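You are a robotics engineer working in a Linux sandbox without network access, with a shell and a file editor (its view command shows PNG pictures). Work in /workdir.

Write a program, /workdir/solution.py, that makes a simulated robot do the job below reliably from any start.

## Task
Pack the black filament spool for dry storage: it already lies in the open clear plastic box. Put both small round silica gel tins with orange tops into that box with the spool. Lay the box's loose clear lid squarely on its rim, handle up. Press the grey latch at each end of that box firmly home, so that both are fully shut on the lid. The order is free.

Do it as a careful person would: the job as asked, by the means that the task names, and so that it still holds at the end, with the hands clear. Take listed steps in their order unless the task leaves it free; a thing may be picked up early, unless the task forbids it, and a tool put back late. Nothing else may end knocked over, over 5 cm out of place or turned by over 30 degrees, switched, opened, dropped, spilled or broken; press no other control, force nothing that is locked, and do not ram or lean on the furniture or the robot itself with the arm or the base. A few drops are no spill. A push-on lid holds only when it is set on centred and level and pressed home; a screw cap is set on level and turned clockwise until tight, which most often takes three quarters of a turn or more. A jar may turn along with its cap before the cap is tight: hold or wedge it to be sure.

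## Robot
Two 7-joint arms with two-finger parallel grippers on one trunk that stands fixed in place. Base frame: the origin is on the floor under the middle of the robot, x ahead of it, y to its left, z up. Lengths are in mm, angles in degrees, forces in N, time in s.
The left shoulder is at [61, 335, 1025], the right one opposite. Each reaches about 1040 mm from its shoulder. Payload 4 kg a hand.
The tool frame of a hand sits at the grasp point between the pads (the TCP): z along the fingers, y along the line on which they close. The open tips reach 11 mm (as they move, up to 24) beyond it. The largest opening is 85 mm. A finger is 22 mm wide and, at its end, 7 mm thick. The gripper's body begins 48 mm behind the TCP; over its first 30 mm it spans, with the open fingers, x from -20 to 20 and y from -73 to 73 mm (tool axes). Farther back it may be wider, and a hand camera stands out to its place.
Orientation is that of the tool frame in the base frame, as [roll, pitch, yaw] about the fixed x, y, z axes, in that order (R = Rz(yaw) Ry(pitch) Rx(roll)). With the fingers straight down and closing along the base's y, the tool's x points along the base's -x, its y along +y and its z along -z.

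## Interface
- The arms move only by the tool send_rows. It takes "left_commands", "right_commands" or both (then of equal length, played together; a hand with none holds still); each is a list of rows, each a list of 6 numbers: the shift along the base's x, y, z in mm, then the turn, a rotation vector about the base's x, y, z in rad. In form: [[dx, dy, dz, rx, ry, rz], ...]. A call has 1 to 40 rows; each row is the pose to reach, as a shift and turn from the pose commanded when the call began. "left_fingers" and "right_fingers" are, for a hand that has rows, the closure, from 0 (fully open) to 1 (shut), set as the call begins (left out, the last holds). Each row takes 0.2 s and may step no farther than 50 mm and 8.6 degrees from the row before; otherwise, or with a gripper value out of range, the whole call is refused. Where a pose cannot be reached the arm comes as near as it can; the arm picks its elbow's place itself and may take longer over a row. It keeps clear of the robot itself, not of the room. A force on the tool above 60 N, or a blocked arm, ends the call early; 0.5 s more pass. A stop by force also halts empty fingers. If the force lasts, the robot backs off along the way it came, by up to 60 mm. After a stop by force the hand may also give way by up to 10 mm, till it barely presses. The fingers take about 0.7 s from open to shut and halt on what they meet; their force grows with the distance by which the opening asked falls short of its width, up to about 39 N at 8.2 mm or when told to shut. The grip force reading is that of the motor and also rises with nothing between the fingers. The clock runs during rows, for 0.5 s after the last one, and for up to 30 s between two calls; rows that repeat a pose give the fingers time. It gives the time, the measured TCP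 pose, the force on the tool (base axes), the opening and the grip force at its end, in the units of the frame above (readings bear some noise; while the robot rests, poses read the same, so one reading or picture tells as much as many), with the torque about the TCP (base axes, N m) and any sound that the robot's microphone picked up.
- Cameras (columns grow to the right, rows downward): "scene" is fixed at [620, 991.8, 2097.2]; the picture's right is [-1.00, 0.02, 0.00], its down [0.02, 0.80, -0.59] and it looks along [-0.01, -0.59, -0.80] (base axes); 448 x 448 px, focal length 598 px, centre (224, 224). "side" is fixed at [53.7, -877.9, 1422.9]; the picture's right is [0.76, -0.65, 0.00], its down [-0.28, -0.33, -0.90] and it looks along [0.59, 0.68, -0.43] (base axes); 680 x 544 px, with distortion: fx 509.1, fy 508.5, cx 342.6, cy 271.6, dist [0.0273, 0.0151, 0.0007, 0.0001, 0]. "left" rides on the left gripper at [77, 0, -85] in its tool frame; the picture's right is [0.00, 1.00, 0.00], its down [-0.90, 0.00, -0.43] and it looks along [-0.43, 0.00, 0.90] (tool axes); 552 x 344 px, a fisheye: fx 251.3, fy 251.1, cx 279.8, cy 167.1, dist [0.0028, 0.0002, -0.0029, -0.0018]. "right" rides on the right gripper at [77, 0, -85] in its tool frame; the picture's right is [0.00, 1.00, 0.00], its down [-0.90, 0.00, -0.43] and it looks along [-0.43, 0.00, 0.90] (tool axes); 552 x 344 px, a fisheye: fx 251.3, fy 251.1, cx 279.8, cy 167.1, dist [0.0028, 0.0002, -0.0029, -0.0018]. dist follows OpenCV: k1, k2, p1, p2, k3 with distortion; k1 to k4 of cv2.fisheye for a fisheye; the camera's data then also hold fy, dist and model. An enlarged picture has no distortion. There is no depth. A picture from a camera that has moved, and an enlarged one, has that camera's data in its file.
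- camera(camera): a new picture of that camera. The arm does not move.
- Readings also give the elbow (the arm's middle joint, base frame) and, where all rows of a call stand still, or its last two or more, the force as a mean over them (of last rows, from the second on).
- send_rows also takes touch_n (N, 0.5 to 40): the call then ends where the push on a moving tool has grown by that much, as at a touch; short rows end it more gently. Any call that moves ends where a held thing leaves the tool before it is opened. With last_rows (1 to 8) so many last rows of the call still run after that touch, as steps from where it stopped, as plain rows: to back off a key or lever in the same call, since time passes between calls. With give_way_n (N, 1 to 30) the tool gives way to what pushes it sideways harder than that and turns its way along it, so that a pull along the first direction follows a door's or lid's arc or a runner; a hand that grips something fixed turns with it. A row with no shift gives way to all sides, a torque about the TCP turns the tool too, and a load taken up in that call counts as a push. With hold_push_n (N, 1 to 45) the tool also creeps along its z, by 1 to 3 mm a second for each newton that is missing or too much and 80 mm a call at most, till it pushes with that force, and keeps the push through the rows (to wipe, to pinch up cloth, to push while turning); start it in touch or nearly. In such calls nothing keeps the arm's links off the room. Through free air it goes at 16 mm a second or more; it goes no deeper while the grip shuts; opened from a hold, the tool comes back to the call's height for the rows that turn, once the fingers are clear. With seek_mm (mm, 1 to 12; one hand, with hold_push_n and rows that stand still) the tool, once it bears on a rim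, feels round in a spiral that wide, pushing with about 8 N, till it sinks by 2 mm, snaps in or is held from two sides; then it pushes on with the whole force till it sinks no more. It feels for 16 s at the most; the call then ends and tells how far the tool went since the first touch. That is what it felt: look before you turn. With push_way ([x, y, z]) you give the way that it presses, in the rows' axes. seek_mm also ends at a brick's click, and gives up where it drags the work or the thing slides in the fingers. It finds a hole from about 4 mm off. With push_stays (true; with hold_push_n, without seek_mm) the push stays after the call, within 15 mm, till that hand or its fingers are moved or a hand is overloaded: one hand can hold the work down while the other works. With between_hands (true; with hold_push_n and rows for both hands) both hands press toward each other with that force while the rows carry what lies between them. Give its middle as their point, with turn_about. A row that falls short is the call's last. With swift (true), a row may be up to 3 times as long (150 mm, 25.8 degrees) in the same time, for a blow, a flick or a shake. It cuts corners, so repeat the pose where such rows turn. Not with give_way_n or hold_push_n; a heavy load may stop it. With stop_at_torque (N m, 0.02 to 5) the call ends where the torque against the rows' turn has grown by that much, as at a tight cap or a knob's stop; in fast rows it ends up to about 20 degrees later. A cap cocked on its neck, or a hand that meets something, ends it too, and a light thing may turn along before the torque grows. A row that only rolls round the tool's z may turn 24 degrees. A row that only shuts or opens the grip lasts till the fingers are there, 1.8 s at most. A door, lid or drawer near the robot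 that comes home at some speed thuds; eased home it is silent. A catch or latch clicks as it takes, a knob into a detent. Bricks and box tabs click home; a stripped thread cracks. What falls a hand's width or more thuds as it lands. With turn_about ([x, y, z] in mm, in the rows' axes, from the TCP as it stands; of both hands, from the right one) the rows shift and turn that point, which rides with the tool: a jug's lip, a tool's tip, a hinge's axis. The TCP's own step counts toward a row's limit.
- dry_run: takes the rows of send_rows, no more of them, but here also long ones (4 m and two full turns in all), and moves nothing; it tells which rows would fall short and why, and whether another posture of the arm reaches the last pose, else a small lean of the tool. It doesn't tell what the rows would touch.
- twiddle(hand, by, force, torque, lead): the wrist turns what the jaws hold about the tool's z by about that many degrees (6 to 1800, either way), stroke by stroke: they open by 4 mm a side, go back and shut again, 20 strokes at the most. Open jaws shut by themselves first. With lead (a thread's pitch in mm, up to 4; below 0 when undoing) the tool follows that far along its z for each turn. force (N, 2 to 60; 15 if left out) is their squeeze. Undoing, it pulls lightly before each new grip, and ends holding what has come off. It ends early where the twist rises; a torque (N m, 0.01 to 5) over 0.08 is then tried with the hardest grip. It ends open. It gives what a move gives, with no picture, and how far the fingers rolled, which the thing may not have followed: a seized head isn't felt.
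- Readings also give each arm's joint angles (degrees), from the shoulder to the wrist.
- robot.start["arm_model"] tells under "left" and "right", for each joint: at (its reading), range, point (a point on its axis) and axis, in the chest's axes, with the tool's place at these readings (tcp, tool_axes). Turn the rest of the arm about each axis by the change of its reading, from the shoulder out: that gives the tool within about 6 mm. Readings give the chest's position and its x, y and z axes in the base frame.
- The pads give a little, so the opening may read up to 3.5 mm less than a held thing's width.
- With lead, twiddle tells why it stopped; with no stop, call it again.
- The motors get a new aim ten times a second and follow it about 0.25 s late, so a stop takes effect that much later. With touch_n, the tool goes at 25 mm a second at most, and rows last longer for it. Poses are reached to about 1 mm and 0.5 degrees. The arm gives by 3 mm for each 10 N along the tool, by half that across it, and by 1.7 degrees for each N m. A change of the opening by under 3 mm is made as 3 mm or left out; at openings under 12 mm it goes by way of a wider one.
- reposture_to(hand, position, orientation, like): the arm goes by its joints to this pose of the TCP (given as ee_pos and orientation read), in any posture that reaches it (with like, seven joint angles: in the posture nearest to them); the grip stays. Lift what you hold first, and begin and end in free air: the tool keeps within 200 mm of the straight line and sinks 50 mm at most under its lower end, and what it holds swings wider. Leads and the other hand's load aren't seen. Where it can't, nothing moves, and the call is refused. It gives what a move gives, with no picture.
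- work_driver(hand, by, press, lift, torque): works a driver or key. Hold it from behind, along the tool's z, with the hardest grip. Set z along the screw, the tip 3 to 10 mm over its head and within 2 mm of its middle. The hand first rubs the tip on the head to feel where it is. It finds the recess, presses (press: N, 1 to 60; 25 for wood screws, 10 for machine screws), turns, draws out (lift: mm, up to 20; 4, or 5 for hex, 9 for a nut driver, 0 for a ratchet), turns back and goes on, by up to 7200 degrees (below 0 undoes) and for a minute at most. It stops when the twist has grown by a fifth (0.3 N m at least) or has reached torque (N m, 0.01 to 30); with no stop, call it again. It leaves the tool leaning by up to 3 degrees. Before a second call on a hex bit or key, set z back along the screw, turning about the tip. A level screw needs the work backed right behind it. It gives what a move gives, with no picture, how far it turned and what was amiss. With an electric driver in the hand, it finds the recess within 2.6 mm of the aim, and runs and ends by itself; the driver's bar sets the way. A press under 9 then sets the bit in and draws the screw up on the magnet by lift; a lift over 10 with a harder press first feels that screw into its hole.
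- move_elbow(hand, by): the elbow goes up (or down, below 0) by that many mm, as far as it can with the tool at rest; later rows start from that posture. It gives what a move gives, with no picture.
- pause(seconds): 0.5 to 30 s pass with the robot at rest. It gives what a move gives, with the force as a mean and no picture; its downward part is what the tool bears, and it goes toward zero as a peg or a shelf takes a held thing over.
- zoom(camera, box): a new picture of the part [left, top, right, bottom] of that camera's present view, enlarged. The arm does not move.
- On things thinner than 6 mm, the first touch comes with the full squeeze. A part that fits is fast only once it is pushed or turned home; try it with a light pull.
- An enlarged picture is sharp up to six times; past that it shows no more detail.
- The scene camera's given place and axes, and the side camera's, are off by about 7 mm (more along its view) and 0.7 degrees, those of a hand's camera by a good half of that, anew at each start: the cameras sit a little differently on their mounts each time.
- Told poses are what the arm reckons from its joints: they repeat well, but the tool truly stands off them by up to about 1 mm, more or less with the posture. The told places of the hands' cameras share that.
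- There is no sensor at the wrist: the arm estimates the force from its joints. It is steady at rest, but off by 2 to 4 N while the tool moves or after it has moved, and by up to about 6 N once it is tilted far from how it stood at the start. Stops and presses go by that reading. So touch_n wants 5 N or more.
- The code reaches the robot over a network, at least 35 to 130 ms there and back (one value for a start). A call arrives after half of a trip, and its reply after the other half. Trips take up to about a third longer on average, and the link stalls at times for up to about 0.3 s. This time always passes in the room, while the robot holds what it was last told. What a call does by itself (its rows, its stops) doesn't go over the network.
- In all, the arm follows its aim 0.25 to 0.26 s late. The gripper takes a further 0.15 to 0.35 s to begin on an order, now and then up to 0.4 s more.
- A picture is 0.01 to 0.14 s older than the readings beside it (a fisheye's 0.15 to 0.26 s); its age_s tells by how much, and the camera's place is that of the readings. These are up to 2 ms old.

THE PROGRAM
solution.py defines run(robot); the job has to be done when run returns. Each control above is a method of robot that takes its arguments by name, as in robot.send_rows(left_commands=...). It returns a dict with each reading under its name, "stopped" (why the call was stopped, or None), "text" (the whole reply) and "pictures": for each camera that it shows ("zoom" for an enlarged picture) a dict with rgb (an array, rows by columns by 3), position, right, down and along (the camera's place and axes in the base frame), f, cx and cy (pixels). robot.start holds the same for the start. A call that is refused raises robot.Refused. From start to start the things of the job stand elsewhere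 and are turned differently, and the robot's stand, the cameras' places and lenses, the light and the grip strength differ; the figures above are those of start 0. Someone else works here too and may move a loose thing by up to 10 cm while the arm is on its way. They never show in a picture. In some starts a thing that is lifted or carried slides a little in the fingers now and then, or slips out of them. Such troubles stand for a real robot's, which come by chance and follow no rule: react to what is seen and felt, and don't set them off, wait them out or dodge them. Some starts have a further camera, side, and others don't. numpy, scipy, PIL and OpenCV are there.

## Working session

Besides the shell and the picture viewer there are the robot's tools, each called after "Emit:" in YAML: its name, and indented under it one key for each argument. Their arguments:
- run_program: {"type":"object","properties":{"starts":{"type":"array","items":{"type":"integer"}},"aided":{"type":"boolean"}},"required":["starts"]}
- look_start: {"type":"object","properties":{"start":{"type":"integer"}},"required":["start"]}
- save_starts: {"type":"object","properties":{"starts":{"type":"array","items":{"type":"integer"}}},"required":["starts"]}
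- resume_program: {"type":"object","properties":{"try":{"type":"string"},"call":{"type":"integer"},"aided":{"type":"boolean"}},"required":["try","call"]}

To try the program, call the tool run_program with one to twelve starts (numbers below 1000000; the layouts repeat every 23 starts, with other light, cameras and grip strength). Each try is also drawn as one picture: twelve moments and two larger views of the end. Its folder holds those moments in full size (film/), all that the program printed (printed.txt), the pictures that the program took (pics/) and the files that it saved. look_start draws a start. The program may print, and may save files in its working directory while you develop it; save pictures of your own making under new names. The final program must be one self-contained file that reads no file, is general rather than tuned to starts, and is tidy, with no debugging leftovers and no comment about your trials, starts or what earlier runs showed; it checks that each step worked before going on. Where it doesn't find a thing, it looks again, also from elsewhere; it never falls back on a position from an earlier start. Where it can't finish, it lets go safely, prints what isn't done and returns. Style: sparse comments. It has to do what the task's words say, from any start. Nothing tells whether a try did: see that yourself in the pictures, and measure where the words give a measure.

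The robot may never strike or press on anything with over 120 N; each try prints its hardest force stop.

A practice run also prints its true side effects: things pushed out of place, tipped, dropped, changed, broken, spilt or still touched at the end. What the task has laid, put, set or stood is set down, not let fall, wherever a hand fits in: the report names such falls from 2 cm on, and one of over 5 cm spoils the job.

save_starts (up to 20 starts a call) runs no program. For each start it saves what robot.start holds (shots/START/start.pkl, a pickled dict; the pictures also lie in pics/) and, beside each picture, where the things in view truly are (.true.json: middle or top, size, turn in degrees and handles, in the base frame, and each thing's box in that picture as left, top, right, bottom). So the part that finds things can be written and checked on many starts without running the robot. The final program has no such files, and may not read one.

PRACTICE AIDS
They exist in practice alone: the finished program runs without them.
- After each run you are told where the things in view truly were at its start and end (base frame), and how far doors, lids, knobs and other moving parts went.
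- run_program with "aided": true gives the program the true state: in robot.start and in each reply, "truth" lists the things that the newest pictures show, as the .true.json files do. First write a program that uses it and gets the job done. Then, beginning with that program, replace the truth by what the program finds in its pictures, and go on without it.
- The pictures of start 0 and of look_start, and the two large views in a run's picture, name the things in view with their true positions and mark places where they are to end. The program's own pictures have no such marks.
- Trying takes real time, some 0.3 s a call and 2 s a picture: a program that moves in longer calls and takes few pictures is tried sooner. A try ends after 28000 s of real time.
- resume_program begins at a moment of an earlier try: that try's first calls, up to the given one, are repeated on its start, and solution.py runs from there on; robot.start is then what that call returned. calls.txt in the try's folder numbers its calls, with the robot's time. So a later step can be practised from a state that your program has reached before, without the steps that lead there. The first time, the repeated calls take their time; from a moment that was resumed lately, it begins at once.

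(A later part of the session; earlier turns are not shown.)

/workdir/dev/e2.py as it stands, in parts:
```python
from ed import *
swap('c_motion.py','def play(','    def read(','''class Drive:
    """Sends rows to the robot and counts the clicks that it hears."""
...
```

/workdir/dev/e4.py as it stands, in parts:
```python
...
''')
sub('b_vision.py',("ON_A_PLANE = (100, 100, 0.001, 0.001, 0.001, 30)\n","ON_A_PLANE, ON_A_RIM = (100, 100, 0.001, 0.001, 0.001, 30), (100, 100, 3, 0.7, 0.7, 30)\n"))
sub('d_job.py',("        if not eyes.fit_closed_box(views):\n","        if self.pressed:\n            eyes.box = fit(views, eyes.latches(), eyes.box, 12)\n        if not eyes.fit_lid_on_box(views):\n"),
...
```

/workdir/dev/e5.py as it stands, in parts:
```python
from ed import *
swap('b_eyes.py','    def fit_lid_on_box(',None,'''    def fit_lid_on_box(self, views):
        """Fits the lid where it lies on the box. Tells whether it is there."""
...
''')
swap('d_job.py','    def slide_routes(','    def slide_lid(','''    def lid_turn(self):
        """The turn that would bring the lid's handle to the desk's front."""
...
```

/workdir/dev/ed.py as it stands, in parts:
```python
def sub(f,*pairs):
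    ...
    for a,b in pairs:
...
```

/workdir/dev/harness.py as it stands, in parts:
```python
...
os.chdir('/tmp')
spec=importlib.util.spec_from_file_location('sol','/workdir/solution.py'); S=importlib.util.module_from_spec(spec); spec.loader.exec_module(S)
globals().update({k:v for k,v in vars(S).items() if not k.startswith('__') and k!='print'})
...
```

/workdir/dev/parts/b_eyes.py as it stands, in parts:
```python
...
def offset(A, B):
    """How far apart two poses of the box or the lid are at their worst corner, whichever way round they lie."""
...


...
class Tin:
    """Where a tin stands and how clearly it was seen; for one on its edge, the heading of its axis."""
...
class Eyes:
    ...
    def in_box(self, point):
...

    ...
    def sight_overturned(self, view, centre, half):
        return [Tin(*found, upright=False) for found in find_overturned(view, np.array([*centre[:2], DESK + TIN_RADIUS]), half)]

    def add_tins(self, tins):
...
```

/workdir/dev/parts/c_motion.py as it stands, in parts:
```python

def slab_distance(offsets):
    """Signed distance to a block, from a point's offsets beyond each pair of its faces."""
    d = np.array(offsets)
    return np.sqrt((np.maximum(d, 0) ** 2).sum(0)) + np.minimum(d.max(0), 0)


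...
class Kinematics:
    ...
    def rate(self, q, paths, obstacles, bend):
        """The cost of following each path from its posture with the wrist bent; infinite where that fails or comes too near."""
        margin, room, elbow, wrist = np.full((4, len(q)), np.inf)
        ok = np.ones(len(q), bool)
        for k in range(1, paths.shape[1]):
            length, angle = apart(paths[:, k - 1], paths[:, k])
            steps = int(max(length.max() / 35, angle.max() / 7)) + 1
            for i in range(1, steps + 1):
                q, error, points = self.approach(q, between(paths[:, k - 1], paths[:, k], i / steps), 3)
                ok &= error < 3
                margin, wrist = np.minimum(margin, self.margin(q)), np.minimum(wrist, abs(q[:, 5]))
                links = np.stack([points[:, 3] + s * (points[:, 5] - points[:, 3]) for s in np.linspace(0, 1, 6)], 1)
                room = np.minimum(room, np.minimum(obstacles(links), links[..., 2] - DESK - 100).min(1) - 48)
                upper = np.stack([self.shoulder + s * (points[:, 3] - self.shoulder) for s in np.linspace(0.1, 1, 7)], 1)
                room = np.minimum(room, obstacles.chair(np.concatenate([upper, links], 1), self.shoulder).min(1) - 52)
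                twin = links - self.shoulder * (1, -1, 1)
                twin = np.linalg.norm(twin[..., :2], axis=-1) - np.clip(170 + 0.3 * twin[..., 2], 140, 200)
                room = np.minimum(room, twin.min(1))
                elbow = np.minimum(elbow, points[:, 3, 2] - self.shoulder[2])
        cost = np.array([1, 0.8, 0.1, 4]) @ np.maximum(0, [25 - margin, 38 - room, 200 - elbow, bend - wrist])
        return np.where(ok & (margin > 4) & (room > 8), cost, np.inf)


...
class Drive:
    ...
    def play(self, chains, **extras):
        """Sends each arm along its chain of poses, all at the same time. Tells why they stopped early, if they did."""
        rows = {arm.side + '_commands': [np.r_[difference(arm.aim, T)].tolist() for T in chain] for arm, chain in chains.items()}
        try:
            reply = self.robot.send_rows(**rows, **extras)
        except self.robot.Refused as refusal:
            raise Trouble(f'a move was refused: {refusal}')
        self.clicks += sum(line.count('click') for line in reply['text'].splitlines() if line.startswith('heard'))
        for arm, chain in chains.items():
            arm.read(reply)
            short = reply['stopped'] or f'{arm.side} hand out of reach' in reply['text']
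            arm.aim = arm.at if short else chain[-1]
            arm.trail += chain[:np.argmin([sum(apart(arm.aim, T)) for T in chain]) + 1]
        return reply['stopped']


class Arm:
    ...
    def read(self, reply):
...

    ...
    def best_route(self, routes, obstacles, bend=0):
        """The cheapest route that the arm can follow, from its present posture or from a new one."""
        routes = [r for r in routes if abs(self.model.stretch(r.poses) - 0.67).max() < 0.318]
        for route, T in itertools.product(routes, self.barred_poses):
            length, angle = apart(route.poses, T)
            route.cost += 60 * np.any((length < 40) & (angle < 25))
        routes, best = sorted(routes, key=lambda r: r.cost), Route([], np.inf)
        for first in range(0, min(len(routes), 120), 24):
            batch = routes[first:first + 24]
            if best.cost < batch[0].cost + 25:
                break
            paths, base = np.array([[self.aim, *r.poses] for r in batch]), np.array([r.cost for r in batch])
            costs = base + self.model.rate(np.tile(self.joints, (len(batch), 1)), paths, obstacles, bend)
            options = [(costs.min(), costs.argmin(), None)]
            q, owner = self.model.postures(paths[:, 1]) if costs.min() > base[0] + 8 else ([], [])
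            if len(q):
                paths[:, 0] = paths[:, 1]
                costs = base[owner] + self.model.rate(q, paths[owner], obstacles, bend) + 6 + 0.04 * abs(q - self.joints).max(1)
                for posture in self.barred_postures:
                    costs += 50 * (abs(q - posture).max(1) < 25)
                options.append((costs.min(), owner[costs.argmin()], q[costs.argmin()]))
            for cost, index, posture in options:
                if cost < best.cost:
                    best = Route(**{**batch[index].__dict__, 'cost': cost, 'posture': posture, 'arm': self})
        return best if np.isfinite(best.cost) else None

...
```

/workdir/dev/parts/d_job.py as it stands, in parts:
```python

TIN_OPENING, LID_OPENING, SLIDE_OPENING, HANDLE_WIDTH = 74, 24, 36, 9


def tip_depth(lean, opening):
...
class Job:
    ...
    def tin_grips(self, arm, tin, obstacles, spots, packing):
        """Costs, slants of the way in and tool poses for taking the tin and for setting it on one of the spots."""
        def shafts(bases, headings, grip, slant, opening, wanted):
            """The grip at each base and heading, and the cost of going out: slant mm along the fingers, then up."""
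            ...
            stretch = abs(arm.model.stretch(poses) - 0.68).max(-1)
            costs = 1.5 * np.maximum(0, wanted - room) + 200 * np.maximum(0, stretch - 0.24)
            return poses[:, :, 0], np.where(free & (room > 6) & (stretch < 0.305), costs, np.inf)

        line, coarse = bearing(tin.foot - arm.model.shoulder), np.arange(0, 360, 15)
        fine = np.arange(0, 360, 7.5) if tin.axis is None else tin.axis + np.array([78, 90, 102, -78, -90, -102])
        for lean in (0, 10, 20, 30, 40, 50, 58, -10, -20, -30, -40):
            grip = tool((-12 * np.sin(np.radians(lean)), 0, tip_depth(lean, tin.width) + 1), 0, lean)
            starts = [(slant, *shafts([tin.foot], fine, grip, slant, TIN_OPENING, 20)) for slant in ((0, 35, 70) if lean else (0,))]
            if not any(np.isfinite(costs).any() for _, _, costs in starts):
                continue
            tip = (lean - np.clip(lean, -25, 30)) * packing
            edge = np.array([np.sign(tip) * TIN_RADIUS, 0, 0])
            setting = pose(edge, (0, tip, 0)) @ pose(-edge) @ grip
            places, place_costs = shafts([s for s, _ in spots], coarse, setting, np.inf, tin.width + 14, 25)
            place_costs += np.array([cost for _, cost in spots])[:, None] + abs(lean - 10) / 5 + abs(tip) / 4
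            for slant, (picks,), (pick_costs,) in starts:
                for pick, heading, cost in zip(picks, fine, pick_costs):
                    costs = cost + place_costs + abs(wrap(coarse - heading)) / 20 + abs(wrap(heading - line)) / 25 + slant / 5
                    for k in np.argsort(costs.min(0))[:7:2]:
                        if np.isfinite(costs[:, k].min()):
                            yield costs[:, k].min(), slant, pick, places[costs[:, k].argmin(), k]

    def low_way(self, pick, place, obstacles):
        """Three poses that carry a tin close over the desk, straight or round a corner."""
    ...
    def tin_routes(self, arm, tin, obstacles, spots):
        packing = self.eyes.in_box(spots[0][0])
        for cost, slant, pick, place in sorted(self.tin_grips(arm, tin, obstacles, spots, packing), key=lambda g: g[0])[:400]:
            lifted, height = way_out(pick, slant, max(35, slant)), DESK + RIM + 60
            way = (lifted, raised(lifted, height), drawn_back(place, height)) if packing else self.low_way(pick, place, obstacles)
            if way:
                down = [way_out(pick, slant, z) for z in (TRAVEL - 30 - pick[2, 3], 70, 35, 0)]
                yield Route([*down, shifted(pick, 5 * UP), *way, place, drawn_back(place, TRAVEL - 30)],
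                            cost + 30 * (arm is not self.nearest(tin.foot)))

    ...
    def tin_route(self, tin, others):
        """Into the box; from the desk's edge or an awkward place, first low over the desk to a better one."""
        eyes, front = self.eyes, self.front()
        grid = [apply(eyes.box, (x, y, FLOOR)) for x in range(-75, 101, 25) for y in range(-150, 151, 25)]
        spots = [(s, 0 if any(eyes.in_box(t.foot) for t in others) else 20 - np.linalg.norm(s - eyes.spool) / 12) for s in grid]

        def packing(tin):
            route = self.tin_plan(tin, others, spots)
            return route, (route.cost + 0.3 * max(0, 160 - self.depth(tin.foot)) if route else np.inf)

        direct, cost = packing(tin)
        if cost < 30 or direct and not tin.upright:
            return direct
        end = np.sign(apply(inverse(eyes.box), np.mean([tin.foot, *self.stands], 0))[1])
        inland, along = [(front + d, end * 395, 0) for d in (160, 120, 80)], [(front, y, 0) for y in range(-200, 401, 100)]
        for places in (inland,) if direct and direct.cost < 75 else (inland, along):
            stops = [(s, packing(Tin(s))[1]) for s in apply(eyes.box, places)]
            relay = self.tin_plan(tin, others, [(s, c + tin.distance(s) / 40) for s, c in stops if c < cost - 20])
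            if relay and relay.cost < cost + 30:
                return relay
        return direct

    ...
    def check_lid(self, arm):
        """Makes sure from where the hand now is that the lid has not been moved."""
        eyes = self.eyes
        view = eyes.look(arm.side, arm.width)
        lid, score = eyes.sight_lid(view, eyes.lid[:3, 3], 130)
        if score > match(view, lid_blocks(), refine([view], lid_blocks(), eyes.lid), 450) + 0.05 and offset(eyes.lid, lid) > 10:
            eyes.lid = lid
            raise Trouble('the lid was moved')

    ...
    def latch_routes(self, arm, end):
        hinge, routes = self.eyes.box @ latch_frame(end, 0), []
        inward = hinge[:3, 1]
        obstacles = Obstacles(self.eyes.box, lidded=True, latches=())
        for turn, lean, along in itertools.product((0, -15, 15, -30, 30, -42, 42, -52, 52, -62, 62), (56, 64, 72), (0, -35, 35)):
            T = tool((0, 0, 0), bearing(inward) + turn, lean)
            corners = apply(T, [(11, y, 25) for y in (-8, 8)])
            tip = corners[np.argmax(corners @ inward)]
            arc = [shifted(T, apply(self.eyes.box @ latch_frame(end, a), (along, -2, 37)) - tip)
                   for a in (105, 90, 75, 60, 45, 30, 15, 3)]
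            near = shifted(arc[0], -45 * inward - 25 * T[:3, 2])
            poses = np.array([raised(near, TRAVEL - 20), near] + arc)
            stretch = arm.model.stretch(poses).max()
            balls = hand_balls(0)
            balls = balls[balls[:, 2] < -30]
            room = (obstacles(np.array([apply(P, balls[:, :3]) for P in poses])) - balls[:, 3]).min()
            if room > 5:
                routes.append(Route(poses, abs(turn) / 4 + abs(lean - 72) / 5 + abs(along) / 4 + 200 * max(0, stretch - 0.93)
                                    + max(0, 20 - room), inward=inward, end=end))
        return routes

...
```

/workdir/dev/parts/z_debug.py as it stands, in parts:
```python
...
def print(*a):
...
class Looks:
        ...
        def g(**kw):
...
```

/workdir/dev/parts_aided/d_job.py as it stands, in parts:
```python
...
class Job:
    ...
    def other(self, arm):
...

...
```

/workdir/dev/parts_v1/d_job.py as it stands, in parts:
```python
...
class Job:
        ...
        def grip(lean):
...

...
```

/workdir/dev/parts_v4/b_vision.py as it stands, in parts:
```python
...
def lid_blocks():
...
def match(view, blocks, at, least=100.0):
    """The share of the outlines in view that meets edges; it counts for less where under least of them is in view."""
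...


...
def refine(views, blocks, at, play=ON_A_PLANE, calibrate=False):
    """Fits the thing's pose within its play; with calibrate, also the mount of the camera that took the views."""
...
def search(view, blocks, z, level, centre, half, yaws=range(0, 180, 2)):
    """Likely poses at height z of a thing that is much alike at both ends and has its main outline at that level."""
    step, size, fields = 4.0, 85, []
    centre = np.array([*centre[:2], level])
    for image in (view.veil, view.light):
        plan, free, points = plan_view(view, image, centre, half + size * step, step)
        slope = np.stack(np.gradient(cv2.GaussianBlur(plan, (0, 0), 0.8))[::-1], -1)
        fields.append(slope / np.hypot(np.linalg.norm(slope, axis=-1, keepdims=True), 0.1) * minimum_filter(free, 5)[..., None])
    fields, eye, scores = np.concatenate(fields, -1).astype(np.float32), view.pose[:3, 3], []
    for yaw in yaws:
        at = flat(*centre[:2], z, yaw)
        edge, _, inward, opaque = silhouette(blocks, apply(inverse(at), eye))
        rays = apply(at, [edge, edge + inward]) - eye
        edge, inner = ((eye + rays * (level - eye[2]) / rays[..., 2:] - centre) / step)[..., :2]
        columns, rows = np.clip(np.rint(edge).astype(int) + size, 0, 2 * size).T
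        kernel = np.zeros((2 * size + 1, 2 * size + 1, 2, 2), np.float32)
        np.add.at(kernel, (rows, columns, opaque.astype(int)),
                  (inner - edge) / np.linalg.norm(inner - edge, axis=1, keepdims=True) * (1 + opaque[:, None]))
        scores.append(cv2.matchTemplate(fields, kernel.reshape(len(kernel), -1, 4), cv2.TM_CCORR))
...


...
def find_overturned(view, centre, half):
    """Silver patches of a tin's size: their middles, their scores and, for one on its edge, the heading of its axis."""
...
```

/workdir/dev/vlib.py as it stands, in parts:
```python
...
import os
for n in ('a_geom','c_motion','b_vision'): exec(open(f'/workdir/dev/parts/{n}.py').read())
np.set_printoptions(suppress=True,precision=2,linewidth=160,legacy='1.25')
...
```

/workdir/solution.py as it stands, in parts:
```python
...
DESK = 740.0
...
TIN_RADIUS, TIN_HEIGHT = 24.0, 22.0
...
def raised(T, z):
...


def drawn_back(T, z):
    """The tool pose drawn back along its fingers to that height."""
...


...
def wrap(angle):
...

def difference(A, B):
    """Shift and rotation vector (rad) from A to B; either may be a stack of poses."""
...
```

```bash
cd /workdir/dev; python3 - <<'E'
from ed import *
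sub('b_eyes.py',("""        return [Tin(*found, upright=False) for found in find_overturned(view, np.array([*centre[:2], DESK + TIN_RADIUS]), half)]
""","""        found = find_overturned(view, np.array([*centre[:2], DESK + TIN_RADIUS]), half)
        return [Tin(*patch, upright=False) for patch in found]
"""))
sub('b_vision.py',("""        fields.append(slope / np.hypot(np.linalg.norm(slope, axis=-1, keepdims=True), 0.1) * minimum_filter(free, 5)[..., None])
""","""        steepness = np.hypot(np.linalg.norm(slope, axis=-1, keepdims=True), 0.1)
        fields.append(slope / steepness * minimum_filter(free, 5)[..., None])
"""),("\n\nGREY =","\n\n# Finding things in pictures\n\nGREY ="))
sub('c_motion.py',("The cost of following each path from its posture with the wrist bent; infinite where that fails or comes too near.","The cost of following each path from its posture; infinite where that fails or comes too near a thing."),
("""        rows = {arm.side + '_commands': [np.r_[difference(arm.aim, T)].tolist() for T in chain] for arm, chain in chains.items()}
""","""        rows = {arm.side + '_commands': [np.r_[difference(arm.aim, T)].tolist() for T in chain]
                for arm, chain in chains.items()}
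"""),
("""                costs = base[owner] + self.model.rate(q, paths[owner], obstacles, bend) + 6 + 0.04 * abs(q - self.joints).max(1)
""","""                costs = base[owner] + self.model.rate(q, paths[owner], obstacles, bend)
                costs += 6 + 0.04 * abs(q - self.joints).max(1)
"""),("\ndef slab_distance","\n\n# Planning and making moves\n\ndef slab_distance"))
sub('d_job.py',("""            starts = [(slant, *shafts([tin.foot], fine, grip, slant, TIN_OPENING, 20)) for slant in ((0, 35, 70) if lean else (0,))]
""","""            slants = (0, 35, 70) if lean else (0,)
            starts = [(slant, *shafts([tin.foot], fine, grip, slant, TIN_OPENING, 20)) for slant in slants]
"""),
("""                    costs = cost + place_costs + abs(wrap(coarse - heading)) / 20 + abs(wrap(heading - line)) / 25 + slant / 5
""","""                    turning = abs(wrap(coarse - heading)) / 20 + abs(wrap(heading - line)) / 25
                    costs = cost + place_costs + turning + slant / 5
"""),
("""        for cost, slant, pick, place in sorted(self.tin_grips(arm, tin, obstacles, spots, packing), key=lambda g: g[0])[:400]:
""","""        grips = sorted(self.tin_grips(arm, tin, obstacles, spots, packing), key=lambda grip: grip[0])
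        for cost, slant, pick, place in grips[:400]:
"""),
("""            way = (lifted, raised(lifted, height), drawn_back(place, height)) if packing else self.low_way(pick, place, obstacles)
""","""            high_way = lifted, raised(lifted, height), drawn_back(place, height)
            way = high_way if packing else self.low_way(pick, place, obstacles)
"""),
("""        spots = [(s, 0 if any(eyes.in_box(t.foot) for t in others) else 20 - np.linalg.norm(s - eyes.spool) / 12) for s in grid]
""","""        last = any(eyes.in_box(other.foot) for other in others)
        spots = [(s, 0 if last else 20 - np.linalg.norm(s - eyes.spool) / 12) for s in grid]
"""),
("""        if score > match(view, lid_blocks(), refine([view], lid_blocks(), eyes.lid), 450) + 0.05 and offset(eyes.lid, lid) > 10:
""","""        stayed = match(view, lid_blocks(), refine([view], lid_blocks(), eyes.lid), 450)
        if score > stayed + 0.05 and offset(eyes.lid, lid) > 10:
"""),
("""        for turn, lean, along in itertools.product((0, -15, 15, -30, 30, -42, 42, -52, 52, -62, 62), (56, 64, 72), (0, -35, 35)):
""","""        turns = (0, -15, 15, -30, 30, -42, 42, -52, 52, -62, 62)
        for turn, lean, along in itertools.product(turns, (56, 64, 72), (0, -35, 35)):
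"""),("\n\nTIN_OPENING,","\n\n# The job\n\nTIN_OPENING,"))
E
cat > build.py <<'E'
import sys,re
s=''.join(open(f'/workdir/dev/parts/{n}.py').read() for n in ('a_geom','b_vision','b_eyes','c_motion','d_job'))
s=re.sub(r'\n{4,}','\n\n\n',s)
if 'clean' in sys.argv: s=''.join(l for l in s.splitlines(True) if not l.rstrip().endswith('# DEBUG'))
else:
    s+=open('/workdir/dev/parts/z_debug.py').read()
    for f in sys.argv[1:]: s+=open(f).read()
open('/workdir/solution.py','w').write(s)
E
python3 build.py clean; cd ..; grep -n -B3 -A2 "^# " solution.py; awk 'length>125' solution.py | wc -l; python3 -c "
import runpy; m=runpy.run_path('/workdir/solution.py'); print(len(m))"; md5sum solution.py; cp solution.py dev/final_candidate_1.py
```

```text
7-from scipy.ndimage import gaussian_filter1d, minimum_filter, minimum_filter1d
8-from scipy.spatial.transform import Rotation
9-
10:# Box frame: origin under its middle, x across, y along. Lid frame: likewise, with the handle at -y.
11-DESK = 740.0
12-BOX_HALF = np.array([166.5, 244.0])
--
125-CAMERA = pose((77, 0, -85), (0, -CAMERA_LEAN, 0)) @ pose(turn=(0, 0, 90))
126-
127-
128:# Finding things in pictures
129-
130-GREY = np.float32([99.5, 94, 103])
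--
611-        return score(self.lid) > 0.55
612-
613-
614:# Planning and making moves
615-
616-def slab_distance(offsets):
--
965-            raise Trouble(f'the {self.side} arm could not change its posture: {stopped}')
966-
967-
968:# The job
969-
970-TIN_OPENING, LID_OPENING, SLIDE_OPENING, HANDLE_WIDTH = 74, 24, 36, 9
0
112
4eab74a169765ba80910a0dfd5d588a7  solution.py
```

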